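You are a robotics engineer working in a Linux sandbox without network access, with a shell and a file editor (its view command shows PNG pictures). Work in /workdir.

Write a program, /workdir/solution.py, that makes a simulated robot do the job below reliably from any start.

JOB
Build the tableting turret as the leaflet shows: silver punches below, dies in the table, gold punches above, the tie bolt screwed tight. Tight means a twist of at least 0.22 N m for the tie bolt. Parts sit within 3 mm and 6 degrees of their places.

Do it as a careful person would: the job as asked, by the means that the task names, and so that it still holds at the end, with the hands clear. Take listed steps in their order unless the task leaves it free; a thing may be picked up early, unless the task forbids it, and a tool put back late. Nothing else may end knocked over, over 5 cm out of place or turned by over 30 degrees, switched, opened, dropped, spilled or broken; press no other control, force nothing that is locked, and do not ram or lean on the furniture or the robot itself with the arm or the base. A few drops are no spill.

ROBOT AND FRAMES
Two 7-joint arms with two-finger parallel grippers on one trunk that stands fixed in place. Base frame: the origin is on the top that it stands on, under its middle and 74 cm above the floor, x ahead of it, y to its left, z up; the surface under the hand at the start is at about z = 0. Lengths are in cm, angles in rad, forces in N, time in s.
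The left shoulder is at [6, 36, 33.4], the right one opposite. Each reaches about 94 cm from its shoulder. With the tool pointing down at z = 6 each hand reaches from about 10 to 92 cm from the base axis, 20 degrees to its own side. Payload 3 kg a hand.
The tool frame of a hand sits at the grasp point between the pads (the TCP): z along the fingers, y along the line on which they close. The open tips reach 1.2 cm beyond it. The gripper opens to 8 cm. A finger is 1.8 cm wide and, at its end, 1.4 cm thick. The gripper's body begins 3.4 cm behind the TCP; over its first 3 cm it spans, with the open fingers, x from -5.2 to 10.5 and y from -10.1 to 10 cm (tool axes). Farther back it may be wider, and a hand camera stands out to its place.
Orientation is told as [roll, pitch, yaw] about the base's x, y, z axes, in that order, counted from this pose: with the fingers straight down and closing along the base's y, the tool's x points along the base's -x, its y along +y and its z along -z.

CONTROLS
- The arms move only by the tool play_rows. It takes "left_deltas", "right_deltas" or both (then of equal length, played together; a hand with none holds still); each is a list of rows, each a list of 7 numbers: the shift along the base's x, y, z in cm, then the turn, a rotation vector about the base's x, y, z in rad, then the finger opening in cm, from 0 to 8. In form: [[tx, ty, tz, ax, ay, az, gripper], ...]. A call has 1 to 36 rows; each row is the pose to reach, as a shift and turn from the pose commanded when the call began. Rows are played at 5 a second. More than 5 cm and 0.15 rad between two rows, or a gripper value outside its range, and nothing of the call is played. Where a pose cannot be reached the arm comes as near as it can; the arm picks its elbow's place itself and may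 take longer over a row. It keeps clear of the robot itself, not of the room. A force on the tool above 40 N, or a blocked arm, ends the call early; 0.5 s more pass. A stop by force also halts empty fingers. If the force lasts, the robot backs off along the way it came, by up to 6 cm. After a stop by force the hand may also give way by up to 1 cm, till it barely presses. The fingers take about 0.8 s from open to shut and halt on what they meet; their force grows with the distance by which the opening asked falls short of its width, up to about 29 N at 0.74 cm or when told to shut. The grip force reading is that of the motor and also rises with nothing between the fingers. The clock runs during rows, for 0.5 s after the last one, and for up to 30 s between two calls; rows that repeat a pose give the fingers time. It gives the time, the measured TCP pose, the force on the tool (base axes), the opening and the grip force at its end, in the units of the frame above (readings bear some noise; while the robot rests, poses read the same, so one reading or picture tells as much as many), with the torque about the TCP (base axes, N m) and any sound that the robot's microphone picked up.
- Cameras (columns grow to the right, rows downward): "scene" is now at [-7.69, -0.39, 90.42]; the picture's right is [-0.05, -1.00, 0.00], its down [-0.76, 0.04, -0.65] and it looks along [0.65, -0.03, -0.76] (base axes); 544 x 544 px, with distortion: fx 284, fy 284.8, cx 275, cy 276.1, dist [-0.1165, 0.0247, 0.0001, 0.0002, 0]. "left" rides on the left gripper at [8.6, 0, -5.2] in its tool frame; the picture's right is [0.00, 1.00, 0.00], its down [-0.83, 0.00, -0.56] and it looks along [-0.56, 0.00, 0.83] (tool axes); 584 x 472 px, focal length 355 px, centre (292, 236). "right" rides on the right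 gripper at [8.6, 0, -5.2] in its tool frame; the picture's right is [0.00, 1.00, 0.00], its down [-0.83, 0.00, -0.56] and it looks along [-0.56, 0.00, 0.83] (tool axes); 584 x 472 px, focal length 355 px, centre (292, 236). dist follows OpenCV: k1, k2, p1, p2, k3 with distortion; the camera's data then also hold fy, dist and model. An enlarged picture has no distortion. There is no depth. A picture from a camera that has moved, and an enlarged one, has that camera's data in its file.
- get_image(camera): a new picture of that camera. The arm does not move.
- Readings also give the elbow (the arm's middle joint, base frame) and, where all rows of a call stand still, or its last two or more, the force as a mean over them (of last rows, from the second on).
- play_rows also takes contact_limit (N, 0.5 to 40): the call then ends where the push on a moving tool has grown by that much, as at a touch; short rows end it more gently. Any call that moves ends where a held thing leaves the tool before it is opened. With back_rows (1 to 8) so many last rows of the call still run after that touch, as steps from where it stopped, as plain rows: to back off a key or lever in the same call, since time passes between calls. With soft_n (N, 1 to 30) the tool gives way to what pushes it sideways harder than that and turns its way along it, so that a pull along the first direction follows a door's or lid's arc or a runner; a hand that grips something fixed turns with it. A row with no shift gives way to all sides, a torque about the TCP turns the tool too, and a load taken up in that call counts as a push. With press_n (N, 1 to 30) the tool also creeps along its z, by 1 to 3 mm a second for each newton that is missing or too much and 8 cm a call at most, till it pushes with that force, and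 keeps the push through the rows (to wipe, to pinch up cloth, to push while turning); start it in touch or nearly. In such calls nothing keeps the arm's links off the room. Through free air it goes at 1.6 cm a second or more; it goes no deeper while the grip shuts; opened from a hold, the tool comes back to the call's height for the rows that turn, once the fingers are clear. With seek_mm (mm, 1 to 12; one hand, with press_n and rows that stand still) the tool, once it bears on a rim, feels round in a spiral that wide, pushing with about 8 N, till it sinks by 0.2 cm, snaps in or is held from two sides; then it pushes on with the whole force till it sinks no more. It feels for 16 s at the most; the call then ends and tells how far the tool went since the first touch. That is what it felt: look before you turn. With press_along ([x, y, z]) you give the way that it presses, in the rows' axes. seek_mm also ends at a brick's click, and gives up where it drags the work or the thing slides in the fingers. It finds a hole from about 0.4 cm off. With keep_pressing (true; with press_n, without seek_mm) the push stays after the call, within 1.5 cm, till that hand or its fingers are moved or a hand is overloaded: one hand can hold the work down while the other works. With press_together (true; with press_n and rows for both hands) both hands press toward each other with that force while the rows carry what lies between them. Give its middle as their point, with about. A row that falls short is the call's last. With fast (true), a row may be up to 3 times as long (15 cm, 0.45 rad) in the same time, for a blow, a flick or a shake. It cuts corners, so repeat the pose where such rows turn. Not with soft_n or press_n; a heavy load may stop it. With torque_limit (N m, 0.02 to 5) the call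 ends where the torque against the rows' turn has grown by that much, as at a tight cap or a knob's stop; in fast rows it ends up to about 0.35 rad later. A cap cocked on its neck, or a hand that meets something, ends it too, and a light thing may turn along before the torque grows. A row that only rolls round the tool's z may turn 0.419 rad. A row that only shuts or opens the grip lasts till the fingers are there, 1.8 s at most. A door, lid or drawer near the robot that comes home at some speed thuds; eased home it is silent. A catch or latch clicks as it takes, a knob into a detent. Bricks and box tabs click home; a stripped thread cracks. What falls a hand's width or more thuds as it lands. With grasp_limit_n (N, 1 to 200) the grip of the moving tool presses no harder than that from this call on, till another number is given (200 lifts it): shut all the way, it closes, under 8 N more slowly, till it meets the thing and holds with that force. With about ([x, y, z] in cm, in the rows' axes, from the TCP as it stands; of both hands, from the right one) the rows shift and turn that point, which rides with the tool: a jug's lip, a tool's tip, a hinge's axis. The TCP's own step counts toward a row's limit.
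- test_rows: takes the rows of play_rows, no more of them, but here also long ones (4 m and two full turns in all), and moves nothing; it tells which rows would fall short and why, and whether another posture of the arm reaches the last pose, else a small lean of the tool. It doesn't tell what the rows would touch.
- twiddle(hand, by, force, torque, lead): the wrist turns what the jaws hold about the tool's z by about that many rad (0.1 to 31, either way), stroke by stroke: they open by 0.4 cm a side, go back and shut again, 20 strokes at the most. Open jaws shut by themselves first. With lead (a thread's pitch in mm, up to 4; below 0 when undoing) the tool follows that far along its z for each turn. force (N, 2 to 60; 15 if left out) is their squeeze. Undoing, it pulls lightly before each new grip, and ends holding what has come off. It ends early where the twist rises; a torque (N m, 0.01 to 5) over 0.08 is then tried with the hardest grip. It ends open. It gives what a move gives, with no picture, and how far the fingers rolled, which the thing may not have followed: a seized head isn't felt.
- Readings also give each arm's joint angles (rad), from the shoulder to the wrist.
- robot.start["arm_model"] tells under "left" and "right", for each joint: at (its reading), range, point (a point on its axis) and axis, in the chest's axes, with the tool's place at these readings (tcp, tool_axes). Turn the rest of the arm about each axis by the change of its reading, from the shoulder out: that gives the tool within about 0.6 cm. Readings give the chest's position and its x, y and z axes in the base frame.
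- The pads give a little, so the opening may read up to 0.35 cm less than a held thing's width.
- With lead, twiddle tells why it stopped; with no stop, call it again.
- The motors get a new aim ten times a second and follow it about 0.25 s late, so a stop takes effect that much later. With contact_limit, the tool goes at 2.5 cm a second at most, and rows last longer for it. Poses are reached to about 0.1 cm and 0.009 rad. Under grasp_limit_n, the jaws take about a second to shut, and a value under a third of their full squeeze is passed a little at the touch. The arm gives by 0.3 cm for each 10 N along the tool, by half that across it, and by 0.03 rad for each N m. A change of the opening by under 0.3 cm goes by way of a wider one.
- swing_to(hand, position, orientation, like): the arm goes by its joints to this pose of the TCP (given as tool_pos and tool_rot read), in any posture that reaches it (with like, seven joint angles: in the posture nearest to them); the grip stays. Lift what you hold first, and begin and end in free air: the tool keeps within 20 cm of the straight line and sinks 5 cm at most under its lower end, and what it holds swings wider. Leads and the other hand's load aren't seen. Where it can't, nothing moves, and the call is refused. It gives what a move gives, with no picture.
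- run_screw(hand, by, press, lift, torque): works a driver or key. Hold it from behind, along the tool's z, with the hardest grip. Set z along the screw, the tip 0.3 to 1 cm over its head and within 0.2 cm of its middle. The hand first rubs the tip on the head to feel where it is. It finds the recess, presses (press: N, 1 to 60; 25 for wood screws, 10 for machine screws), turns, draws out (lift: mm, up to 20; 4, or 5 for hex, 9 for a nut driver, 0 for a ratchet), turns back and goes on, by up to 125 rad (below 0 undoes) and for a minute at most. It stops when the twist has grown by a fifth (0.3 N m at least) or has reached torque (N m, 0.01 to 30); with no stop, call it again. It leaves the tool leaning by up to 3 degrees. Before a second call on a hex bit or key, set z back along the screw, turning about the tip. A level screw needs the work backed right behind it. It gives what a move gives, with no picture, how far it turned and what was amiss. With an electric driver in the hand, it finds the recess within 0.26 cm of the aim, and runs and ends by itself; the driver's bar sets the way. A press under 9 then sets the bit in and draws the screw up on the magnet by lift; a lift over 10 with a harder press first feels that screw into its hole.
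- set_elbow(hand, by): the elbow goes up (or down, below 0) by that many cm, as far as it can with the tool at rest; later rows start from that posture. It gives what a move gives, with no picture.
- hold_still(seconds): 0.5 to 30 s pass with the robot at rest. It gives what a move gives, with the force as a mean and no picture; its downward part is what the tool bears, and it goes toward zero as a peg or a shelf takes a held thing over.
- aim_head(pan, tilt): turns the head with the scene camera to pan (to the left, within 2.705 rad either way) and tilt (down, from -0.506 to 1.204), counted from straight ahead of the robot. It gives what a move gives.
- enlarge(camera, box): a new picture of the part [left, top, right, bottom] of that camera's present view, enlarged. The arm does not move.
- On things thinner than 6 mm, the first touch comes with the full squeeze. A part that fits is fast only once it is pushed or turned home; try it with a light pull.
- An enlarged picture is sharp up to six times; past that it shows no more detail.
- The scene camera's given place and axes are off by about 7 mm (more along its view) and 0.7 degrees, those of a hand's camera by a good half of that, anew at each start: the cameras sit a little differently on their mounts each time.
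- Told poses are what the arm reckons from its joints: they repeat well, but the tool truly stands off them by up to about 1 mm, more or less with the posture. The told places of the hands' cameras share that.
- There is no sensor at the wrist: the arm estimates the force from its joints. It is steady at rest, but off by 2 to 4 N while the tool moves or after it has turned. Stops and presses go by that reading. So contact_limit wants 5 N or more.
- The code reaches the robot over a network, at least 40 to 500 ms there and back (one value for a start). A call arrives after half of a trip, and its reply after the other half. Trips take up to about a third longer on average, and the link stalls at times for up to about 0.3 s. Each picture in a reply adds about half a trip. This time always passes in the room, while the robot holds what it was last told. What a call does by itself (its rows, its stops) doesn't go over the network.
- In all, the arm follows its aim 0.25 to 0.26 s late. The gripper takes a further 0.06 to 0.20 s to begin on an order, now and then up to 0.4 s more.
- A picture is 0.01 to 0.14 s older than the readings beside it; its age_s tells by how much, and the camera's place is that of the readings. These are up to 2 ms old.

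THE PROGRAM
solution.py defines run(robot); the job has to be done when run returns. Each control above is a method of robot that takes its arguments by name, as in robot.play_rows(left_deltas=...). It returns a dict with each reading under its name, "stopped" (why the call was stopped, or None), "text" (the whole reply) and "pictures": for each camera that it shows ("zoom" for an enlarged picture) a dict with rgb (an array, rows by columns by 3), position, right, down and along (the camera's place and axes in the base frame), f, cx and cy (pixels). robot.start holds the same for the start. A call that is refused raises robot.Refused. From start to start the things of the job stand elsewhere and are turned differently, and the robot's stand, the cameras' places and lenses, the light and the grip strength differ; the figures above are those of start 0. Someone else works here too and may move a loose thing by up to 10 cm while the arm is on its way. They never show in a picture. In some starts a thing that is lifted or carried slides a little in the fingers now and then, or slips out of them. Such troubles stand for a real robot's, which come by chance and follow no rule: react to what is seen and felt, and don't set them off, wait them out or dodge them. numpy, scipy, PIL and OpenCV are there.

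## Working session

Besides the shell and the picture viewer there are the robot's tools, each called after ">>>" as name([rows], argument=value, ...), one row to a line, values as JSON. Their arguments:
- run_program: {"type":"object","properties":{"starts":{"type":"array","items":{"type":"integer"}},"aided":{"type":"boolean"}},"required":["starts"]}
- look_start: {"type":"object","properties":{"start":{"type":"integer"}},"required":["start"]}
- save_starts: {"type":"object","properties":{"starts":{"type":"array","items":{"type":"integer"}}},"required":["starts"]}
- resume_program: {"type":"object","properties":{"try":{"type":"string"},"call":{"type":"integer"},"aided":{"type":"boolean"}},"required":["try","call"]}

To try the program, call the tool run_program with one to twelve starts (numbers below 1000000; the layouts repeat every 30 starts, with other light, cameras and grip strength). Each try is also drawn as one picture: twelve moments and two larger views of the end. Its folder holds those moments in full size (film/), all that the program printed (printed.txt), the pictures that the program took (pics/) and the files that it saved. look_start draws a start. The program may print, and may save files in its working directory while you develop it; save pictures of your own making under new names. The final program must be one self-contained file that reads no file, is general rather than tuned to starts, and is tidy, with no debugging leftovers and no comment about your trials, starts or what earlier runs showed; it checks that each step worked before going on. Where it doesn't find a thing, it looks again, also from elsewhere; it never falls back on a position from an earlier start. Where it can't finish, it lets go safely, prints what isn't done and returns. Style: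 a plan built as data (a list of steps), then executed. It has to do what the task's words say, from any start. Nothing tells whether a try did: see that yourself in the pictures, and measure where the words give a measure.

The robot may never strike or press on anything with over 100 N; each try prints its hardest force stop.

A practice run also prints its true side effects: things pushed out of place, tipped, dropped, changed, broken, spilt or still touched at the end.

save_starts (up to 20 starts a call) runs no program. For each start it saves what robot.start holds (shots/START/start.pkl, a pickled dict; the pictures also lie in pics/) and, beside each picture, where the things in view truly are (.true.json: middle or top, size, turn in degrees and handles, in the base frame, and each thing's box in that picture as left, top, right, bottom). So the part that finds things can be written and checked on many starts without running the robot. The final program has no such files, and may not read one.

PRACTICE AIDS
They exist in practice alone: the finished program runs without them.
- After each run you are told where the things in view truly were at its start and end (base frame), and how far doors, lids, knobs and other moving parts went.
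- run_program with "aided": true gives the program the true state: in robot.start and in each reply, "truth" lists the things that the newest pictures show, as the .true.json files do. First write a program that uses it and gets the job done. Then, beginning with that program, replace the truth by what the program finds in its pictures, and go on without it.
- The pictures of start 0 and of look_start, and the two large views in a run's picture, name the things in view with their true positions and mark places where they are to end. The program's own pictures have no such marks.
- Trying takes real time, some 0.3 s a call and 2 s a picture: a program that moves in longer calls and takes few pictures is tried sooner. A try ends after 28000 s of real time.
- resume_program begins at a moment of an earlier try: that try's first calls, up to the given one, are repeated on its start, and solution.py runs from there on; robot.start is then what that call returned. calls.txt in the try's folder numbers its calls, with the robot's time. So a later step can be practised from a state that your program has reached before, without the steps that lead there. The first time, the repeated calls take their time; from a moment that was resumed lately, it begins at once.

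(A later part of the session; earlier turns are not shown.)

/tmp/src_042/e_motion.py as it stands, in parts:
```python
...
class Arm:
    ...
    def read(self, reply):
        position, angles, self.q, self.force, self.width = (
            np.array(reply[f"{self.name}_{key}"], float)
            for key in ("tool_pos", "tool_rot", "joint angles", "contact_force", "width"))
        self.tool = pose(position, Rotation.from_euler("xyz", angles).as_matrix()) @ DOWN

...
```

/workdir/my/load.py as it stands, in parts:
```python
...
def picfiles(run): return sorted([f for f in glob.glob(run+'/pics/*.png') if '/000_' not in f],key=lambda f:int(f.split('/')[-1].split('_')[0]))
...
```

>>> run_program(starts=[146,122,123,124,125,126,127,128,129,130,131,132])

```text
start 146: the program ran to its end; ended at 1254 s after 449 calls; force stops 0; side effects: none; picture: runs/045_start146/film.png
truly, at the start (base frame, cm): turret base middle [26.2, 1.8, 6.6], turned -87.0 degrees; die table middle [22.9, 18.5, 3.9], turned -79.0 degrees; punch guide middle [13.7, -17.1, 2.2], turned -41.0 degrees; lower punch middle [42.6, 30.0, 7.5], turned -91.0 degrees; ring die middle [36.2, 47.3, 1.1], turned -66.0 degrees; upper punch middle [39.5, -3.8, 7.5], turned -90.0 degrees; lower punch middle [42.5, 24.5, 7.5], turned -91.0 degrees; ring die middle [22.0, 29.9, 1.5], turned -66.0 degrees; upper punch middle [39.5, -9.3, 7.5], turned -90.0 degrees; lower punch middle [42.4, 19.0, 7.5], turned -91.0 degrees; ring die middle [11.5, 11.2, 1.1], turned -32.0 degrees; upper punch middle [39.5, -14.8, 7.5], turned -90.0 degrees; lower punch middle [42.2, 13.5, 7.5], turned -91.0 degrees; ring die middle [2.6, 16.9, 1.1], turned -6.0 degrees; upper punch middle [39.4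, -20.3, 7.5], turned -90.0 degrees; tie bolt middle [47.4, 0.9, 1.2], turned -8.0 degrees
truly, at the end (base frame, cm): turret base middle [26.2, 1.8, 6.6], turned -87.0 degrees; die table middle [26.2, 1.8, 16.3], turned -88.0 degrees; punch guide middle [26.1, 1.8, 21.6], turned -88.0 degrees; lower punch middle [22.3, 1.6, 7.9], turned -85.0 degrees; ring die middle [26.3, -2.0, 14.3], turned -136.0 degrees; upper punch middle [29.9, 1.9, 21.2], turned -31.0 degrees; upper punch middle [26.0, 5.6, 21.2], turned -104.0 degrees; lower punch middle [26.3, -2.0, 7.9], turned -86.0 degrees; upper punch middle [26.3, -2.0, 21.2], turned -81.0 degrees; ring die middle [22.3, 1.6, 14.3], turned -150.0 degrees; upper punch middle [22.3, 1.7, 21.2], turned -17.0 degrees; tie bolt middle [26.2, 1.8, 19.3], turned 71.0 degrees
fit the die table: the die table is not where it should be
fit the tie bolt: the tie bolt slipped out of the left hand
The turret is built.

start 122: the program ran to its end; ended at 780 s after 321 calls; force stops 0; side effects: none; picture: runs/045_start122/film.png
truly, at the start (base frame, cm): turret base middle [77.4, -1.1, 6.6], turned 99.0 degrees; die table middle [75.5, -18.6, 3.9], turned 105.0 degrees; punch guide middle [86.2, 23.6, 2.2], turned 95.0 degrees; lower punch middle [60.2, -31.2, 7.5], turned 82.0 degrees; ring die middle [88.6, -13.1, 1.1], turned -167.0 degrees; upper punch middle [60.9, -3.5, 7.5], turned 88.0 degrees; lower punch middle [61.0, -25.8, 7.5], turned 82.0 degrees; ring die middle [86.7, -36.1, 1.1], turned -91.0 degrees; upper punch middle [61.1, 2.0, 7.5], turned 88.0 degrees; lower punch middle [61.8, -20.3, 7.5], turned 82.0 degrees; ring die middle [73.9, -36.6, 1.5], turned -60.0 degrees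; upper punch middle [61.3, 7.5, 7.5], turned 88.0 degrees; lower punch middle [62.5, -14.9, 7.5], turned 82.0 degrees; ring die middle [51.3, -37.1, 1.1], turned -132.0 degrees; upper punch middle [61.5, 13.0, 7.5], turned 88.0 degrees; tie bolt middle [59.0, 33.4, 1.2], turned -2.0 degrees
truly, at the end (base frame, cm): turret base middle [73.4, -4.0, 6.6], turned 103.0 degrees; die table middle [73.4, -4.0, 16.3], turned 104.0 degrees; punch guide middle [73.4, -3.9, 21.6], turned 104.0 degrees; lower punch middle [69.6, -4.8, 7.9], turned 88.0 degrees; upper punch middle [69.7, -4.8, 21.2], turned 72.0 degrees; lower punch middle [74.2, -7.6, 7.9], turned 74.0 degrees; upper punch middle [72.5, -0.2, 21.2], turned 91.0 degrees; lower punch middle [72.5, -0.3, 7.9], turned 132.0 degrees; upper punch middle [77.0, -3.0, 21.2], turned -166.0 degrees; lower punch middle [77.1, -3.0, 7.9], turned 103.0 degrees; ring die middle [74.3, -7.6, 14.3], turned 166.0 degrees; upper punch middle [74.3, -7.6, 21.2], turned 48.0 degrees; tie bolt middle [73.4, -4.0, 19.3], turned 3.0 degrees
The turret is built.

start 123: the program ran to its end; ended at 788 s after 335 calls; force stops 0; side effects: none; picture: runs/045_start123/film.png
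truly, at the start (base frame, cm): turret base middle [85.9, -1.0, 6.6], turned 84.0 degrees; die table middle [75.5, -18.5, 3.9], turned 111.0 degrees; punch guide middle [80.8, 20.4, 2.2], turned -91.0 degrees; lower punch middle [55.0, -28.7, 7.5], turned 80.0 degrees; ring die middle [81.3, -37.9, 1.5], turned 148.0 degrees; upper punch middle [65.1, 4.2, 7.5], turned 83.0 degrees; lower punch middle [56.0, -23.3, 7.5], turned 80.0 degrees; ring die middle [78.0, -32.0, 1.5], turned 105.0 degrees; upper punch middle [65.8, 9.7, 7.5], turned 83.0 degrees; lower punch middle [56.9, -17.9, 7.5], turned 80.0 degrees; ring die middle [65.3, -47.6, 1.1], turned 50.0 degrees; upper punch middle [66.4, 15.1, 7.5], turned 83.0 degrees; lower punch middle [57.9, -12.5, 7.5], turned 80.0 degrees; ring die middle [59.0, -35.9, 1.1], turned 103.0 degrees; upper punch middle [67.1, 20.6, 7.5], turned 83.0 degrees; tie bolt middle [58.2, 18.3, 1.2], turned -2.0 degrees
truly, at the end (base frame, cm): turret base middle [75.2, -3.7, 6.6], turned 81.0 degrees; die table middle [75.2, -3.7, 16.2], turned 81.0 degrees; punch guide middle [75.2, -3.7, 21.6], turned -99.0 degrees; lower punch middle [71.4, -3.1, 7.9], turned 139.0 degrees; upper punch middle [71.5, -3.1, 21.2], turned 81.0 degrees; lower punch middle [79.0, -4.3, 7.9], turned 126.0 degrees; upper punch middle [74.6, -7.5, 21.2], turned 92.0 degrees; lower punch middle [75.8, 0.1, 7.9], turned 64.0 degrees; upper punch middle [79.0, -4.3, 21.2], turned 36.0 degrees; lower punch middle [74.6, -7.5, 7.9], turned 171.0 degrees; upper punch middle [75.8, 0.1, 21.2], turned 95.0 degrees; tie bolt middle [75.2, -3.7, 19.3], turned -125.0 degrees
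fit the tie bolt: there is no room to put the tie bolt down
The turret is built.

start 124: the program ran to its end; ended at 969 s after 367 calls; force stops 0; side effects: none; picture: runs/045_start124/film.png
truly, at the start (base frame, cm): turret base middle [74.5, -3.0, 6.6], turned 90.0 degrees; die table middle [89.9, -5.3, 3.9], turned 88.0 degrees; punch guide middle [86.2, 12.1, 2.2], turned -3.0 degrees; lower punch middle [60.7, -32.6, 7.5], turned 89.0 degrees; ring die middle [93.2, -27.1, 1.1], turned -177.0 degrees; upper punch middle [60.8, 4.2, 7.5], turned 87.0 degrees; lower punch middle [60.8, -27.1, 7.5], turned 89.0 degrees; ring die middle [81.3, -15.0, 1.1], turned 111.0 degrees; upper punch middle [61.1, 9.7, 7.5], turned 87.0 degrees; lower punch middle [61.0, -21.6, 7.5], turned 89.0 degrees; ring die middle [92.4, -21.4, 1.1], turned 175.0 degrees; upper punch middle [61.4, 15.2, 7.5], turned 87.0 degrees; lower punch middle [61.1, -16.2, 7.5], turned 89.0 degrees; ring die middle [69.8, -38.7, 1.5], turned -58.0 degrees; upper punch middle [61.7, 20.7, 7.5], turned 87.0 degrees; tie bolt middle [52.4, 15.6, 1.2], turned 32.0 degrees
truly, at the end (base frame, cm): turret base middle [72.7, -3.1, 6.6], turned 93.0 degrees; die table middle [72.6, -3.1, 16.3], turned 90.0 degrees; punch guide middle [72.6, -3.1, 21.6], turned -88.0 degrees; lower punch middle [68.8, -3.2, 7.9], turned 94.0 degrees; ring die middle [68.8, -3.2, 14.3], turned 153.0 degrees; upper punch middle [60.8, 4.2, 7.5], turned 87.0 degrees; lower punch middle [72.8, -6.9, 7.9], turned 78.0 degrees; upper punch middle [61.1, 9.7, 7.5], turned 87.0 degrees; lower punch middle [72.5, 0.7, 7.9], turned 79.0 degrees; upper punch middle [61.4, 15.2, 7.5],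 turned 87.0 degrees; upper punch middle [61.7, 20.7, 7.5], turned 87.0 degrees; tie bolt middle [54.6, 15.7, 1.2], turned 176.0 degrees
fit the tie bolt: no tie bolt can be taken to its seat
fit the tie bolt: no tie bolt can be taken to its seat
fit the tie bolt: no tie bolt can be taken to its seat
fit the tie bolt: no tie bolt can be taken to its seat
fit the tie bolt: no tie bolt can be taken to its seat
fit the tie bolt: no tie bolt can be taken to its seat
Not done: fit the tie bolt; screw the tie bolt tight; fit upper punch 1 of 4; fit upper punch 2 of 4; fit upper punch 3 of 4; fit upper punch 4 of 4; check the upper punches

start 125: the program ran to its end; ended at 847 s after 353 calls; force stops 0; side effects: none; picture: runs/045_start125/film.png
truly, at the start (base frame, cm): turret base middle [78.8, -0.9, 6.6], turned 116.0 degrees; die table middle [84.6, -20.0, 3.9], turned -95.0 degrees; punch guide middle [80.7, 22.5, 2.2], turned -167.0 degrees; lower punch middle [61.0, -31.2, 7.5], turned 90.0 degrees; ring die middle [70.8, -22.6, 1.1], turned -73.0 degrees; upper punch middle [54.0, -3.4, 7.5], turned 80.0 degrees; lower punch middle [61.0, -25.7, 7.5], turned 90.0 degrees; ring die middle [52.6, -22.5, 1.1], turned -173.0 degrees; upper punch middle [55.0, 2.0, 7.5], turned 80.0 degrees; lower punch middle [61.0, -20.2, 7.5], turned 90.0 degrees; ring die middle [93.1, -42.8, 1.1], turned 166.0 degrees; upper punch middle [55.9, 7.4, 7.5], turned 80.0 degrees; lower punch middle [61.0, -14.7, 7.5], turned 90.0 degrees; ring die middle [64.2, -45.2, 1.1], turned -15.0 degrees; upper punch middle [56.9, 12.9, 7.5], turned 80.0 degrees; tie bolt middle [61.2, 32.2, 1.2], turned -125.0 degrees
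truly, at the end (base frame, cm): turret base middle [73.0, -3.6, 6.6], turned 117.0 degrees; die table middle [72.9, -3.6, 16.2], turned -63.0 degrees; punch guide middle [72.9, -3.6, 21.6], turned -153.0 degrees; lower punch middle [69.5, -5.4, 7.9], turned 16.0 degrees; upper punch middle [69.5, -5.3, 21.2], turned 38.0 degrees; lower punch middle [71.2, -0.2, 7.9], turned 86.0 degrees; ring die middle [71.2, -0.2, 14.3], turned -57.0 degrees; upper punch middle [71.2, -0.2, 21.2], turned 105.0 degrees; lower punch middle [76.4, -1.9, 7.9], turned 132.0 degrees; upper punch middle [76.3, -1.9, 21.2], turned -140.0 degrees; lower punch middle [74.6, -7.0, 7.9], turned 161.0 degrees; ring die middle [74.6, -7.0, 14.3], turned 13.0 degrees; upper punch middle [74.6, -7.0, 21.2], turned 95.0 degrees; tie bolt middle [73.0, -3.6, 19.3], turned 9.0 degrees
fit lower punch 4 of 4: the lower punch slipped out of the right hand
The turret is built.

start 126: the program ran to its end; ended at 849 s after 355 calls; force stops 0; side effects: none; picture: runs/045_start126/film.png
truly, at the start (base frame, cm): turret base middle [75.6, -2.5, 6.6], turned 95.0 degrees; die table middle [73.2, -18.8, 3.9], turned 94.0 degrees; punch guide middle [71.5, 26.3, 2.2], turned 77.0 degrees; lower punch middle [56.3, -28.9, 7.5], turned 79.0 degrees; ring die middle [75.3, -35.9, 1.5], turned 158.0 degrees; upper punch middle [55.9, -2.8, 7.5], turned 80.0 degrees; lower punch middle [57.4, -23.5, 7.5], turned 79.0 degrees; ring die middle [44.5, -34.2, 1.1], turned -41.0 degrees; upper punch middle [56.9, 2.6, 7.5], turned 80.0 degrees; lower punch middle [58.5, -18.1, 7.5], turned 79.0 degrees; ring die middle [83.5, -20.5, 1.1], turned -13.0 degrees; upper punch middle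 [57.9, 8.0, 7.5], turned 80.0 degrees; lower punch middle [59.5, -12.7, 7.5], turned 79.0 degrees; ring die middle [73.7, -47.2, 1.1], turned 160.0 degrees; upper punch middle [58.9, 13.4, 7.5], turned 80.0 degrees; tie bolt middle [51.7, 29.8, 1.2], turned 151.0 degrees
truly, at the end (base frame, cm): turret base middle [73.0, -2.9, 6.6], turned 99.0 degrees; die table middle [73.0, -2.9, 16.3], turned 98.0 degrees; punch guide middle [73.0, -3.0, 21.6], turned 97.0 degrees; lower punch middle [69.2, -3.5, 7.9], turned 158.0 degrees; upper punch middle [69.3, -3.5, 21.2], turned 50.0 degrees; lower punch middle [73.6, -6.7, 7.9], turned 112.0 degrees; upper punch middle [72.5, 0.8, 21.2], turned 67.0 degrees; lower punch middle [72.5, 0.8, 7.9], turned 129.0 degrees; upper punch middle [76.8, -2.5, 21.2], turned -157.0 degrees; lower punch middle [76.8, -2.3, 7.9], turned 24.0 degrees; upper punch middle [73.5, -6.7, 21.2], turned 41.0 degrees; tie bolt middle [73.0, -2.9, 19.3], turned -59.0 degrees
fit ring die 4 of 4: the ring die does not rest at its place
fit ring die 4 of 4: there is no room to put the ring die down
The turret is built.

start 127: the program ran to its end; ended at 822 s after 335 calls; force stops 0; side effects: none; picture: runs/045_start127/film.png
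truly, at the start (base frame, cm): turret base middle [76.3, -0.1, 6.6], turned 10.0 degrees; die table middle [78.8, -19.7, 3.9], turned 93.0 degrees; punch guide middle [78.1, 25.5, 2.2], turned 118.0 degrees; lower punch middle [62.4, -31.6, 7.5], turned 96.0 degrees; ring die middle [87.6, -33.0, 1.1], turned 10.0 degrees; upper punch middle [61.1, -1.8, 7.5], turned 108.0 degrees; lower punch middle [61.8, -26.1, 7.5], turned 96.0 degrees; ring die middle [85.0, -48.3, 1.1], turned 41.0 degrees; upper punch middle [59.4, 3.4, 7.5], turned 108.0 degrees; lower punch middle [61.2, -20.6, 7.5], turned 96.0 degrees; ring die middle [56.4, -8.7, 1.1], turned 87.0 degrees; upper punch middle [57.7, 8.7, 7.5], turned 108.0 degrees; lower punch middle [60.6, -15.2, 7.5], turned 96.0 degrees; ring die middle [60.0, -40.4, 1.1], turned 166.0 degrees; upper punch middle [55.9, 13.9, 7.5], turned 108.0 degrees; tie bolt middle [55.7, 36.4, 1.2], turned 45.0 degrees
truly, at the end (base frame, cm): turret base middle [72.3, 3.0, 6.6], turned 11.0 degrees; die table middle [72.3, 3.0, 16.2], turned 102.0 degrees; punch guide middle [72.3, 3.0, 21.6], turned 102.0 degrees; lower punch middle [68.6, 2.3, 7.9], turned 102.0 degrees; ring die middle [73.1, -0.7, 14.3], turned 113.0 degrees; upper punch middle [71.5, 6.7, 21.2], turned 46.0 degrees; lower punch middle [73.0, -0.7, 7.9], turned 72.0 degrees; ring die middle [68.6, 2.3, 14.3], turned 84.0 degrees; upper punch middle [73.1, -0.7, 21.2], turned 72.0 degrees; lower punch middle [71.6, 6.7, 7.9], turned 132.0 degrees; upper punch middle [76.0, 3.8, 21.2], turned -19.0 degrees; upper punch middle [68.6, 2.3, 21.2], turned 70.0 degrees; tie bolt middle [72.3, 3.0, 19.3], turned -84.0 degrees
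fit ring die 4 of 4: the fingers did not close on the ring die
The turret is built.

start 128: the program ran to its end; ended at 1026 s after 414 calls; force stops 0; side effects: none; picture: runs/045_start128/film.png
truly, at the start (base frame, cm): turret base middle [75.6, -0.3, 6.6], turned 82.0 degrees; die table middle [75.0, -19.5, 3.9], turned 102.0 degrees; punch guide middle [86.0, 21.8, 2.2], turned -64.0 degrees; lower punch middle [61.6, -35.2, 7.5], turned 89.0 degrees; ring die middle [49.4, -29.9, 1.1], turned 154.0 degrees; upper punch middle [61.0, 3.0, 7.5], turned 90.0 degrees; lower punch middle [61.7, -29.7, 7.5], turned 89.0 degrees; ring die middle [53.5, -13.1, 1.1], turned -114.0 degrees; upper punch middle [61.0, 8.5, 7.5], turned 90.0 degrees; lower punch middle [61.8, -24.2, 7.5], turned 89.0 degrees; ring die middle [72.5, -46.7, 1.1], turned 81.0 degrees; upper punch middle [61.0, 14.0, 7.5], turned 90.0 degrees; lower punch middle [62.0, -18.7, 7.5], turned 89.0 degrees; ring die middle [87.1, -14.1, 1.1], turned -150.0 degrees; upper punch middle [61.0, 19.5, 7.5], turned 90.0 degrees; tie bolt middle [54.3, -1.6, 1.2], turned -174.0 degrees
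truly, at the end (base frame, cm): turret base middle [74.6, 7.0, 6.6], turned 82.0 degrees; die table middle [74.5, 7.0, 16.3], turned 172.0 degrees; punch guide middle [74.5, 7.0, 21.6], turned -98.0 degrees; lower punch middle [70.8, 7.6, 7.9], turned 157.0 degrees; ring die middle [70.8, 7.6, 14.3], turned -8.0 degrees; upper punch middle [74.0, 3.2, 21.2], turned 113.0 degrees; lower punch middle [74.0, 3.2, 7.9], turned 60.0 degrees; upper punch middle [75.0, 10.8, 21.2], turned 38.0 degrees; lower punch middle [75.0, 10.8, 7.9], turned -157.0 degrees; ring die middle [74.0, 3.2, 14.3], turned 116.0 degrees; upper punch middle [78.3, 6.5, 21.2], turned -36.0 degrees; upper punch middle [70.8, 7.6, 21.2], turned 113.0 degrees; tie bolt middle [74.6, 7.0, 19.3], turned -5.0 degrees
fit lower punch 1 of 4: the turret base is not where it should be
free the hands: the lower punch slipped out of the left hand
fit lower punch 3 of 4: the lower punch slipped out of the right hand
fit ring die 2 of 4: the ring die slipped out of the left hand
The turret is built.

start 129: the program ran to its end; ended at 895 s after 328 calls; force stops 1, the hardest at 40 N; side effects: none; picture: runs/045_start129/film.png
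truly, at the start (base frame, cm): turret base middle [82.5, -1.5, 6.6], turned -18.0 degrees; die table middle [75.5, -19.5, 3.9], turned 99.0 degrees; punch guide middle [78.8, 23.2, 2.2], turned 110.0 degrees; lower punch middle [54.6, -25.6, 7.5], turned 66.0 degrees; ring die middle [54.9, -35.4, 1.1], turned 27.0 degrees; upper punch middle [58.1, -1.7, 7.5], turned 86.0 degrees; lower punch middle [56.8, -20.6, 7.5], turned 66.0 degrees; ring die middle [77.3, -37.8, 1.5], turned 64.0 degrees; upper punch middle [58.6, 3.8, 7.5], turned 86.0 degrees; lower punch middle [59.1, -15.6, 7.5], turned 66.0 degrees; ring die middle [60.6, -41.0, 1.1], turned 72.0 degrees; upper punch middle [59.0, 9.2, 7.5], turned 86.0 degrees; lower punch middle [61.4, -10.6, 7.5], turned 66.0 degrees; ring die middle [88.0, -25.6, 1.1], turned 24.0 degrees; upper punch middle [59.4, 14.7, 7.5], turned 86.0 degrees; tie bolt middle [68.1, 40.1, 1.2], turned 77.0 degrees
truly, at the end (base frame, cm): turret base middle [73.2, -4.2, 6.6], turned -19.0 degrees; die table middle [73.2, -4.2, 16.2], turned 71.0 degrees; punch guide middle [73.2, -4.2, 21.6], turned 72.0 degrees; lower punch middle [72.0, -7.8, 7.9], turned 113.0 degrees; upper punch middle [69.7, -3.0, 21.2], turned 39.0 degrees; lower punch middle [69.6, -3.0, 7.9], turned 27.0 degrees; upper punch middle [74.5, -0.5, 21.2], turned 42.0 degrees; lower punch middle [74.5, -0.6, 7.9], turned 103.0 degrees; upper punch middle [76.8, -5.4, 21.2], turned 154.0 degrees; lower punch middle [76.8, -5.4, 7.9], turned -39.0 degrees; upper punch middle [72.0, -7.7, 21.2], turned 27.0 degrees; tie bolt middle [73.2, -4.2, 19.3], turned -51.0 degrees
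fit lower punch 1 of 4: the lower punch slipped out of the left hand
The turret is built.

start 130: the program ran to its end; ended at 961 s after 350 calls; force stops 0; side effects: none; picture: runs/045_start130/film.png
truly, at the start (base frame, cm): turret base middle [24.8, -7.4, 6.6], turned -92.0 degrees; die table middle [28.8, 9.6, 3.9], turned -74.0 degrees; punch guide middle [22.6, -29.0, 2.2], turned -164.0 degrees; lower punch middle [44.1, 22.7, 7.5], turned -90.0 degrees; ring die middle [8.4, 9.8, 1.1], turned -11.0 degrees; upper punch middle [38.5, -16.7, 7.5], turned -92.0 degrees; lower punch middle [44.2, 17.2, 7.5], turned -90.0 degrees; ring die middle [36.1, 32.0, 1.1], turned 115.0 degrees; upper punch middle [38.3, -22.2, 7.5], turned -92.0 degrees; lower punch middle [44.2, 11.7, 7.5], turned -90.0 degrees; ring die middle [15.2, 3.6, 1.1], turned -6.0 degrees; upper punch middle [38.1, -27.7, 7.5], turned -92.0 degrees; lower punch middle [44.2, 6.2, 7.5], turned -90.0 degrees; ring die middle [27.4, 28.2, 1.5], turned 146.0 degrees; upper punch middle [37.9, -33.2, 7.5], turned -92.0 degrees; tie bolt middle [45.9, -29.9, 1.2], turned 175.0 degrees
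truly, at the end (base frame, cm): turret base middle [24.8, -7.4, 6.6], turned -92.0 degrees; die table middle [24.8, -7.4, 16.2], turned -91.0 degrees; punch guide middle [24.9, -7.5, 21.6], turned 88.0 degrees; lower punch middle [21.1, -7.3, 7.9], turned -179.0 degrees; ring die middle [25.0, -3.7, 14.3], turned 49.0 degrees; upper punch middle [28.7, -7.6, 21.2], turned -14.0 degrees; lower punch middle [25.0, -3.6, 7.9], turned -124.0 degrees; upper punch middle [25.0, -3.7, 21.2], turned -108.0 degrees; upper punch middle [24.7, -11.3, 21.2], turned -92.0 degrees; ring die middle [21.0, -7.3, 14.3], turned 40.0 degrees; upper punch middle [21.0, -7.3, 21.2], turned -176.0 degrees; tie bolt middle [24.8, -7.4, 19.3], turned -93.0 degrees
The turret is built.

start 131: the program ran to its end; ended at 925 s after 352 calls; force stops 0; side effects: none; picture: runs/045_start131/film.png
truly, at the start (base frame, cm): turret base middle [81.9, 5.0, 6.6], turned -86.0 degrees; die table middle [72.6, -14.7, 3.9], turned -95.0 degrees; punch guide middle [84.7, 24.6, 2.2], turned -70.0 degrees; lower punch middle [57.9, -28.8, 7.5], turned 101.0 degrees; ring die middle [58.4, -37.3, 1.1], turned 71.0 degrees; upper punch middle [61.4, 5.9, 7.5], turned 87.0 degrees; lower punch middle [56.9, -23.4, 7.5], turned 101.0 degrees; ring die middle [69.5, -24.9, 1.1], turned 153.0 degrees; upper punch middle [61.7, 11.3, 7.5], turned 87.0 degrees; lower punch middle [55.8, -18.0, 7.5], turned 101.0 degrees; ring die middle [63.6, -49.1, 1.1], turned -102.0 degrees; upper punch middle [62.0, 16.8, 7.5], turned 87.0 degrees; lower punch middle [54.8, -12.6, 7.5], turned 101.0 degrees; ring die middle [88.3, -6.5, 1.1], turned -90.0 degrees; upper punch middle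 [62.3, 22.3, 7.5], turned 87.0 degrees; tie bolt middle [49.7, 27.3, 1.2], turned 154.0 degrees
truly, at the end (base frame, cm): turret base middle [73.1, 5.3, 6.6], turned -88.0 degrees; die table middle [73.1, 5.3, 16.3], turned -87.0 degrees; punch guide middle [73.1, 5.3, 21.6], turned -85.0 degrees; lower punch middle [69.3, 5.2, 7.9], turned -8.0 degrees; ring die middle [69.3, 5.1, 14.3], turned 118.0 degrees; upper punch middle [69.3, 5.1, 21.2], turned 125.0 degrees; lower punch middle [73.3, 1.5, 7.9], turned 124.0 degrees; upper punch middle [73.4, 1.5, 21.2], turned 59.0 degrees; ring die middle [73.3, 1.5, 14.3], turned -68.0 degrees; upper punch middle [76.9, 5.6, 21.2], turned -21.0 degrees; lower punch middle [73.0, 9.1, 7.9], turned 151.0 degrees; upper punch middle [72.8, 9.1, 21.2], turned 83.0 degrees; tie bolt middle [73.1, 5.3, 19.3], turned -18.0 degrees
fit the die table: the die table is not where it should be
The turret is built.

start 132: the program ran to its end; ended at 1532 s after 472 calls; force stops 0; side effects: tt die1 on the floor; picture: runs/045_start132/film.png
truly, at the start (base frame, cm): turret base middle [76.2, -1.5, 6.6], turned 97.0 degrees; die table middle [73.1, -19.7, 3.9], turned 107.0 degrees; punch guide middle [84.5, 14.3, 2.2], turned 93.0 degrees; lower punch middle [59.6, -25.1, 7.5], turned 93.0 degrees; ring die middle [72.2, -35.7, 1.5], turned -96.0 degrees; upper punch middle [62.7, 5.7, 7.5], turned 93.0 degrees; lower punch middle [59.4, -19.6, 7.5], turned 93.0 degrees; ring die middle [82.5, -47.6, 1.1], turned -31.0 degrees; upper punch middle [62.4, 11.2, 7.5], turned 93.0 degrees; lower punch middle [59.1, -14.1, 7.5], turned 93.0 degrees; ring die middle [57.9, -42.7, 1.1], turned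 77.0 degrees; upper punch middle [62.1, 16.7, 7.5], turned 93.0 degrees; lower punch middle [58.8, -8.6, 7.5], turned 93.0 degrees; ring die middle [86.8, -28.0, 1.1], turned -120.0 degrees; upper punch middle [61.8, 22.2, 7.5], turned 93.0 degrees; tie bolt middle [52.4, 27.5, 1.2], turned 159.0 degrees
truly, at the end (base frame, cm): turret base middle [72.5, -2.4, 6.6], turned 101.0 degrees; die table middle [72.5, -2.4, 16.3], turned 102.0 degrees; punch guide middle [84.5, 14.3, 2.2], turned 93.0 degrees; lower punch middle [68.7, -3.1, 7.9], turned 149.0 degrees; ring die middle [76.2, -1.6, 14.3], turned -78.0 degrees; upper punch middle [62.7, 5.7, 7.5], turned 93.0 degrees; lower punch middle [76.2, -1.6, 7.9], turned 56.0 degrees; ring die middle [172.0, -88.6, -72.5], turned 95.0 degrees; upper punch middle [62.4, 11.2, 7.5], turned 93.0 degrees; lower punch middle [71.7, 1.4, 7.9], turned 131.0 degrees; ring die middle [57.9, -42.7, 1.1], turned 77.0 degrees; upper punch middle [62.1, 16.7, 7.5], turned 93.0 degrees; lower punch middle [73.2, -6.1, 7.9], turned 103.0 degrees; ring die middle [86.8, -28.0, 1.1], turned -120.0 degrees; upper punch middle [61.8, 22.2, 7.5], turned 93.0 degrees; tie bolt middle [52.4, 27.5, 1.2], turned 159.0 degrees
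fit the die table: the die table is not where it should be
fit ring die 2 of 4: the ring die slipped out of the right hand
fit ring die 2 of 4: the fingers did not close on the ring die
fit ring die 2 of 4: the ring die is not where it should be
fit ring die 2 of 4: no ring die can be taken to its seat
fit ring die 2 of 4: the ring die is not where it should be
fit ring die 2 of 4: the fingers did not close on the ring die
Not done: fit ring die 2 of 4; fit ring die 3 of 4; fit ring die 4 of 4; check the dies; fit the punch guide; fit the tie bolt; screw the tie bolt tight; fit upper punch 1 of 4; fit upper punch 2 of 4; fit upper punch 3 of 4; fit upper punch 4 of 4; check the upper punches
```

```bash
cd /workdir; cat > my/camlist.py <<'E'
exec(open('/workdir/my/st.py').read())
for f in picfiles('/workdir/runs/'+sys.argv[1]):
    n=int(f.split('/')[-1][:3])
    if int(sys.argv[2])<=n<=int(sys.argv[3]):
        d=json.load(open(f[:-3]+'json')); p=np.array(d['position']);a=np.array(d['along'])
        print(n,f[-9:-4],p.round().astype(int),(p+a*(1.2-p[2])/a[2]).round().astype(int)[:2],end=' | ')
E
export OMP_NUM_THREADS=1 OPENBLAS_NUM_THREADS=1; python my/camlist.py 045_start124 0 500; echo; awk '{printf "%s:%s ",$1,substr($4,1,1)}' runs/045_start124/calls.txt; echo; python my/camlist.py 045_start132 130 600; echo;  awk '$1>140{printf "%s:%s ",$1,substr($4,1,1)}' runs/045_start132/calls.txt; ls -d runs/*_start{4,34,64,94}; ls runs/*_start{4,34,64,94}/states.pkl
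```

```text
6 _left [49 24 55] [50 24] | 8 _left [50  0 55] [49  0] | 12 _left [ 49 -24  55] [ 50 -24] | 18 right [ 77 -29  46] [ 77 -29] | 22 right [ 60 -16  29] [ 63 -35] | 24 right [ 53 -27  29] [ 72 -23] | 27 right [ 63 -33  29] [ 59 -15] | 29 right [ 70 -24  29] [ 51 -26] | 31 right [ 70 -24  43] [ 42 -28] | 34 right [77 -5 46] [77 -5] | 38 _left [58  7 29] [64 25] | 40 _left [53 18 29] [71 11] | 43 _left [64 23 29] [57  5] | 45 _left [69 12 29] [51 18] | 47 _left [69 12 43] [42 21] | 50 _left [77 19 46] [77 19] | 53 _left [83 -1 23] [68 -4] | 63 _left [81 -1 23] [66 -5] | 66 _left [67 -6 23] [ 54 -27] | 74 _left [67 -1 22] [90 -6] | 81 _left [65  0 23] [90 -6] | 83 _left [ 59 -13  25] [ 63 -29] | 91 _left [72 10 24] [73 -6] | 98 _left [72 10 25] [73 -7] | 100 _left [ 55 -17  23] [ 67 -39] | 108 _left [70  3 22] [ 77 -20] | 115 _left [69  4 23] [ 77 -20] | 120 right [ 52 -32  25] [ 69 -33] | 127 right [60 -3 24] [76 -3] | 134 right [60 -3 25] [77 -3] | 136 right [ 63 -12  30] [75  0] | 139 right [63  7 30] [75 -6] | 142 right [ 87 -10  21] [91 -4] | 150 right [73 -3 34] [78  8] | 157 right [70 -8 33] [76  3] | 159 right [59 -3 38] [82 -3] | 162 right [ 82 -13  39] [67  4] | 164 right [ 77 -43  15] [ 69 -38] | 172 right [85 -4 26] [68 -1] | 178 right [85 -4 29] [66 -1] | 182 right [ 78 -26  12] [ 82 -14] | 190 right [67  9 24] [ 82 -13] | 197 right [66 11 27] [ 82 -14] | 201 right [ 90 -22  17] [ 93 -21] | 212 right [72 -4 31] [70  1] | 219 right [73 -9 32] [72 -4] | 222 right [ 91 -27  17] [ 94 -27] | 230 right [71 -4 31] [76 -7] | 236 right [67 -2 32] [72 -5] | 238 right [ 63 -12  37] [79  3] | 240 right [73 11 36] [ 73 -11] | 246 _left [75 16 13] [89 12] | 253 _left [75  7 30] [ 67 -26] | 260 _left [75  8 32] [ 66 -27] | 271 _left [53 29 24] [53 15] | 273 _left [44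  5 24] [53 15] | 276 _left [64  5 24] [54 15] | 280 _left [64 26 24] [55 16] | 283 _left [44  6 24] [54 16] | 285 _left [44 26 24] [54 16] | 287 _left [55 16 46] [55 16] | 289 _left [60 26 24] [50 16] | 293 _left [50  2 24] [50 16] | 295 _left [40 26 24] [49 16] | 297 _left [54 40 39] [55 17] | 300 _left [54 30 24] [55 17] | 302 _left [45  6 24] [54 16] | 305 _left [68 30 20] [55 17] | 309 _left [54 16 46] [54 16] | 311 _left [50  2 24] [49 16] | 313 _left [50 30 24] [50 16] | 315 _left [64 16 24] [50 16] | 317 _left [54 40 39] [55 17] | 319 _left [53 -4 44] [54  9] | 322 _left [64 26 24] [55 16] | 325 _left [44  6 24] [54 16] | 327 _left [44 26 24] [54 16] | 329 _left [55 16 46] [55 16] | 331 _left [54 40 39] [54 17] | 333 _left [53 -3 44] [54  9] | 335 _left [77 35 39] [55 35] | 337 _left [65  9 24] [51  9] | 341 _left [41 -1 24] [51  9] | 343 _left [51 23 24] [51  9] | 345 _left [78 10 46] [79 10] | 347 _left [78 59 39] [79 36] | 350 _left [54 30 24] [54 16] | 352 _left [44  6 24] [54 16] | 355 _left [68 30 20] [54 16] | 357 _left [54 16 46] [54 16] | 359 _left [54 -8 39] [54 15] | 361 _left [29 10 39] [52 10] | 365 _left [45  6 24] [54 16] | 368 _left [64 26 24] [55 16] | 370 _left [44 26 24] [54 16] | 372 _left [55 16 46] [55 16] | 374 _left [54 40 39] [54 17] | 376 _left [53 -4 44] [54  9] | 378 _left [77 35 39] [55 35] | 380 _left [65 12 24] [51 12] | 384 _left [40  2 24] [50 12] | 386 _left [50 26 24] [50 12] | 388 _left [78 10 46] [79 10] | 390 _left [78 59 39] [79 36] | 392 _left [ 53 -29  44] [ 54 -16] | 394 _left [ 78 -15  46] [ 79 -15] | 396 _left [94 20 44] [103  10] | 398 _left [94 45 44] [103  36] | 402 right [ 53 -53  43] [ 53 -41] | 404 right [ 61 -38  23] [ 70 -29] | 406 right [ 84 -29  23] [ 71 -29] | 409 right [ 61 -19  23] [ 70 -28] | 
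1:p 2:p 3:s 4:s 5:g 6:s 7:g 8:s 9:s 10:g 11:s 12:s 13:s 14:g 15:s 16:s 17:g 18:s 19:g 20:s 21:g 22:s 23:g 24:s 25:g 26:s 27:g 28:s 29:s 30:g 31:s 32:g 33:s 34:g 35:s 36:g 37:s 38:g 39:s 40:g 41:s 42:g 43:p 44:p 45:p 46:p 47:p 48:p 49:p 50:p 51:g 52:s 53:g 54:p 55:p 56:p 57:p 58:s 59:s 60:g 61:p 62:p 63:p 64:p 65:p 66:g 67:s 68:g 69:p 70:p 71:p 72:p 73:s 74:s 75:g 76:p 77:p 78:p 79:p 80:p 81:g 82:s 83:g 84:p 85:p 86:p 87:p 88:s 89:s 90:g 91:p 92:p 93:p 94:p 95:p 96:g 97:s 98:s 99:s 100:g 101:p 102:p 103:p 104:p 105:s 106:s 107:g 108:p 109:p 110:p 111:p 112:p 113:g 114:s 115:g 116:s 117:g 118:s 119:s 120:g 121:p 122:p 123:p 124:p 125:s 126:s 127:g 128:p 129:p 130:p 131:p 132:p 133:g 134:s 135:g 136:s 137:s 138:g 139:s 140:g 141:p 142:p 143:p 144:p 145:s 146:s 147:g 148:p 149:p 150:p 151:p 152:p 153:g 154:s 155:s 156:g 157:p 158:p 159:p 160:p 161:s 162:s 163:s 164:g 165:p 166:p 167:p 168:p 169:p 170:g 171:s 172:s 173:s 174:g 175:p 176:p 177:p 178:p 179:s 180:s 181:s 182:s 183:s 184:g 185:p 186:p 187:p 188:p 189:p 190:g 191:s 192:s 193:g 194:p 195:p 196:p 197:p 198:s 199:s 200:g 201:p 202:p 203:p 204:p 205:p 206:g 207:s 208:g 209:s 210:g 211:s 212:s 213:s 214:s 215:g 216:p 217:p 218:p 219:p 220:s 221:s 222:g 223:p 224:p 225:p 226:p 227:p 228:g 229:p 230:s 231:s 232:s 233:p 234:p 235:p 236:s 237:s 238:g 239:s 240:g 241:s 242:s 243:g 244:p 245:s 246:g 247:s 248:s 249:g 250:s 251:g 252:s 253:g 254:s 255:g 256:s 257:s 258:g 259:s 260:g 261:s 262:g 263:s 264:g 265:s 266:g 267:s 268:s 269:g 270:s 271:s 272:g 273:s 274:g 275:s 276:g 277:s 278:g 279:s 280:g 281:s 282:g 283:s 284:g 285:s 286:s 287:g 288:s 289:g 290:s 291:g 292:s 293:g 294:s 295:g 296:s 297:g 298:s 299:g 300:s 301:s 302:g 303:s 304:g 305:s 306:g 307:s 308:g 309:s 310:g 311:s 312:g 313:s 314:s 315:g 316:s 317:g 318:s 319:g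 320:s 321:g 322:s 323:s 324:g 325:s 326:s 327:g 328:s 329:g 330:s 331:g 332:s 333:g 334:s 335:g 336:s 337:g 338:s 339:g 340:s 341:s 342:g 343:s 344:g 345:s 346:g 347:s 348:g 349:s 350:g 351:s 352:g 353:s 354:g 355:s 356:g 357:s 358:s 359:g 360:s 361:g 362:s 363:g 364:s 365:s 366:g 367:s 
132 _left [59 -5 22] [83  0] | 139 _left [57 -5 23] [82  0] | 141 _left [63  8 29] [75 -5] | 144 _left [ 63 -12  29] [75  1] | 148 right [ 69 -27  18] [ 74 -17] | 150 right [ 73 -33  26] [ 73 -17] | 153 right [ 64 -11  26] [ 74 -21] | 156 right [ 64 -12  30] [76  1] | 158 right [63  7 30] [76 -5] | 160 right [ 73 -17  18] [ 83 -22] | 168 right [65  3 28] [81 -8] | 174 right [65  2 30] [82 -8] | 176 right [63  7 38] [79 -9] | 178 right [ 73 -15  38] [73  7] | 181 right [ 65 -40  15] [ 73 -35] | 188 right [70 -7 26] [82  4] | 195 right [70 -7 29] [84  5] | 197 right [ 74 -50  15] [ 83 -47] | 205 right [ 79 -42  23] [ 79 -29] | 208 right [ 69 -20  23] [ 79 -29] | 210 right [ 78 -29  45] [ 79 -29] | 212 right [ 76 -16  27] [76 -1] | 214 right [89 -3 27] [73 -4] | 217 right [ 70 -29  26] [ 59 -18] | 219 right [ 51 -11  26] [ 62 -21] | 221 right [ 62 -13  38] [ 78 -29] | 223 right [50 -5 26] [ 61 -15] | 225 right [ 69 -23  26] [ 58 -12] | 228 right [ 72 -20  39] [72  3] | 230 right [63  2 39] [ 79 -13] | 233 right [ 78 -53  43] [ 78 -40] | 236 right [ 63 -40  26] [ 63 -25] | 238 right [ 63 -14  27] [ 63 -29] | 240 right [ 74 -13  30] [72  0] | 248 right [ 64 -16  38] [80  0] | 250 right [73  7 38] [ 73 -16] | 253 right [ 64 -15  43] [73 -6] | 255 right [ 66 -12  39] [82  4] | 257 right [75 11 38] [ 75 -12] | 259 right [ 78 -13  39] [62  3] | 262 right [59  5 39] [ 75 -11] | 266 right [86 -6 43] [74 -6] | 268 right [ 78 -38  38] [ 77 -15] | 270 right [ 69 -18  27] [69 -2] | 272 right [56 -5 27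] [72 -5] | 276 right [77 10 45] [77 10] | 278 right [63 -7 39] [79  9] | 280 right [72 16 38] [72 -7] | 282 right [44 -6 43] [ 52 -14] | 284 right [56 -1 27] [72 -1] | 288 right [68 13 27] [69 -3] | 291 right [66 -6 29] [92  8] | 294 right [67 -9 39] [83  7] | 296 right [76 13 39] [ 76 -10] | 298 right [71 15 36] [72 -6] | 300 right [ 72 -12  36] [72 10] | 302 right [85 -9 43] [76 -1] | 305 right [ 83 -16  39] [67  1] | 308 right [65  3 39] [ 81 -13] | 311 right [76 13 43] [76  0] | 314 right [54 10 38] [77 10] | 317 right [58  6 39] [75 -9] | 320 right [ 77 -11  39] [61  5] | 322 right [ 68 -24  43] [ 77 -15] | 324 right [ 76 -16  39] [75  6] | 326 right [75 10 38] [ 75 -13] | 330 right [ 69 -18  26] [58 -8] | 332 right [50  0 26] [ 61 -11] | 334 right [36 -6 38] [52 10] | 336 right [57  1 27] [72  1] | 339 right [79 11 27] [68  0] | 343 right [61 15 24] [71  6] | 347 _left [80 16 23] [70  6] | 350 _left [ 52 -15  44] [ 52 -15] | 352 _left [53 -4 26] [69 -4] | 355 _left [ 67 -17  26] [67 -2] | 359 _left [93 19 43] [102  10] | 362 right [ 93 -24  43] [102 -15] | 366 _left [78 35 44] [78 35] | 370 right [ 77 -53  43] [ 77 -40] | 372 right [ 72 -36  27] [ 61 -25] | 375 right [ 53 -18  27] [ 64 -29] | 378 right [55 -4 36] [77 -3] | 381 right [82 -3 36] [60 -3] | 383 right [ 60 -12  43] [69 -3] | 385 right [ 63 -16  39] [79  0] | 387 right [72  7 38] [ 72 -16] | 389 right [59  7 42] [68 -3] | 392 right [ 75 -14  39] [75  9] | 394 right [74 12 38] [ 75 -10] | 396 right [70 15 38] [71 -8] | 398 right [ 71 -11  39] [71 12] | 400 right [ 77 -15  45] [ 77 -15] | 402 right [77 10 45] [77 10] | 404 right [ 44 -24  43] [ 52 -15] | 406 right [57  1 27] [72  1] | 410 right [69 14 27] [70 -2] | 412 right [ 77 -13  39] [61  3] | 415 right [58  5 39] [ 75 -11] | 417 right [43 19 43] [52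 10] | 419 right [54 -2 39] [77 -1] | 422 right [80 -1 39] [58 -1] | 425 right [ 67 -15  27] [67  0] | 427 right [58  7 27] [69 -4] | 431 right [ 93 -24  43] [102 -15] | 434 _left [93 19 42] [102  10] | 437 right [ 77 -39  45] [ 77 -40] | 439 right [ 69 -29  27] [ 58 -18] | 442 right [ 50 -11  27] [ 61 -22] | 446 _left [71 16 24] [ 73 -25] | 448 _left [72 15 38] [72 -7] | 450 _left [ 72 -12  38] [72 11] | 452 _left [81 11 42] [72  2] | 454 _left [77 13 38] [ 77 -10] | 456 _left [ 67 -10  38] [83  6] | 458 _left [71 28 28] [54 28] | 460 _left [47 18 28] [59 30] | 462 _left [48  2 38] [71  2] | 464 _left [58  7 38] [74 -9] | 467 _left [ 68 -16  38] [67  7] | 470 _left [61 27 38] [77 11] | 472 _left [58  9 26] [69 -2] | 474 _left [ 58 -11  26] [69  0] | 476 _left [53  0 28] [65 12] | 479 _left [72 19 28] [60  7] | 481 _left [ 78 -15  44] [ 77 -15] | 483 _left [83  3 38] [ 67 -13] | 485 _left [ 64 -16  38] [80  0] | 487 _left [36 27 38] [52 11] | 489 _left [69 17 38] [69 -6] | 492 _left [ 69 -10  38] [69 13] | 494 _left [ 52 -15  44] [ 52 -15] | 496 _left [68  1 26] [ 58 -10] | 499 _left [45 -8 26] [60 -8] | 503 _left [93 19 43] [102  10] | 505 _left [77 49 42] [77 36] | 508 right [ 93 -24  43] [102 -15] | 511 _left [52 49 42] [52 36] | 513 _left [49 39 28] [61 28] | 515 _left [69 20 28] [57 32] | 518 _left [71 18 16] [ 40 710] | 
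141:g 142:p 143:p 144:p 145:p 146:p 147:g 148:s 149:g 150:s 151:g 152:s 153:g 154:p 155:p 156:p 157:p 158:s 159:s 160:g 161:p 162:p 163:p 164:p 165:p 166:g 167:s 168:g 169:p 170:p 171:p 172:p 173:s 174:p 175:s 176:g 177:s 178:g 179:s 180:g 181:s 182:g 183:s 184:g 185:s 186:g 187:s 188:g 189:s 190:g 191:s 192:g 193:s 194:g 195:s 196:g 197:s 198:g 199:s 200:s 201:g 202:s 203:g 204:s 205:g 206:s 207:g 208:p 209:p 210:p 211:p 212:p 213:s 214:g 215:s 216:g 217:s 218:g 219:s 220:g 221:s 222:g 223:s 224:g 225:s 226:s 227:g 228:s 229:s 230:g 231:s 232:g 233:s 234:g 235:s 236:g 237:s 238:s 239:g 240:s 241:g 242:s 243:g 244:s 245:g 246:s 247:g 248:s 249:s 250:g 251:s 252:s 253:g 254:s 255:g 256:s 257:g 258:s 259:g 260:s 261:g 262:s 263:g 264:s 265:g 266:s 267:s 268:g 269:s 270:s 271:g 272:s 273:s 274:g 275:s 276:g 277:s 278:s 279:g 280:s 281:g 282:s 283:g 284:s 285:g 286:s 287:s 288:g 289:s 290:g 291:s 292:g 293:s 294:g 295:s 296:s 297:g 298:s 299:s 300:g 301:s 302:s 303:s 304:g 305:s 306:s 307:g 308:s 309:g 310:s 311:s 312:g 313:s 314:s 315:g 316:s 317:s 318:g 319:s 320:s 321:s 322:g 323:s 324:s 325:s 326:g 327:s 328:g 329:s 330:s 331:g 332:s 333:g 334:s 335:s 336:g 337:s 338:g 339:s 340:g 341:s 342:g 343:s 344:g 345:s 346:g 347:s 348:g 349:s 350:g 351:s 352:g 353:s 354:g 355:s 356:g 357:s 358:g 359:s 360:g 361:s 362:s 363:g 364:s 365:g 366:s 367:s 368:g 369:s 370:g 371:s 372:g 373:s 374:s 375:g 376:s 377:g 378:s 379:g 380:s 381:s 382:s 383:g 384:s 385:s 386:g 387:s 388:s 389:g 390:s 391:g 392:s 393:s 394:g 395:s 396:s 397:g 398:s 399:g 400:s 401:g 402:s 403:g 404:s 405:g 406:s 407:g 408:s 409:g 410:s 411:g 412:s 413:g 414:s 415:g 416:s 417:s 418:g 419:s 420:g 421:s 422:g 423:s 424:g 425:s 426:g 427:s 428:s 429:g 430:s 431:g 432:s 433:g 434:s 435:g 436:s 437:g 438:s 439:g 440:s 441:g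 442:s 443:g 444:s 445:g 446:s 447:s 448:g 449:s 450:s 451:s 452:g 453:s 454:g 455:s 456:s 457:g 458:s 459:s 460:g 461:s 462:g 463:s 464:g 465:s 466:g 467:p 468:p 469:p 470:p 471:p 472:s runs/008_start4
runs/018_start4
runs/023_start4
runs/029_start34
runs/030_start64
runs/036_start94
runs/040_start34
runs/023_start4/states.pkl
runs/029_start34/states.pkl
runs/030_start64/states.pkl
runs/040_start34/states.pklls: cannot access 'runs/*_start94/states.pkl': No such file or directory
```

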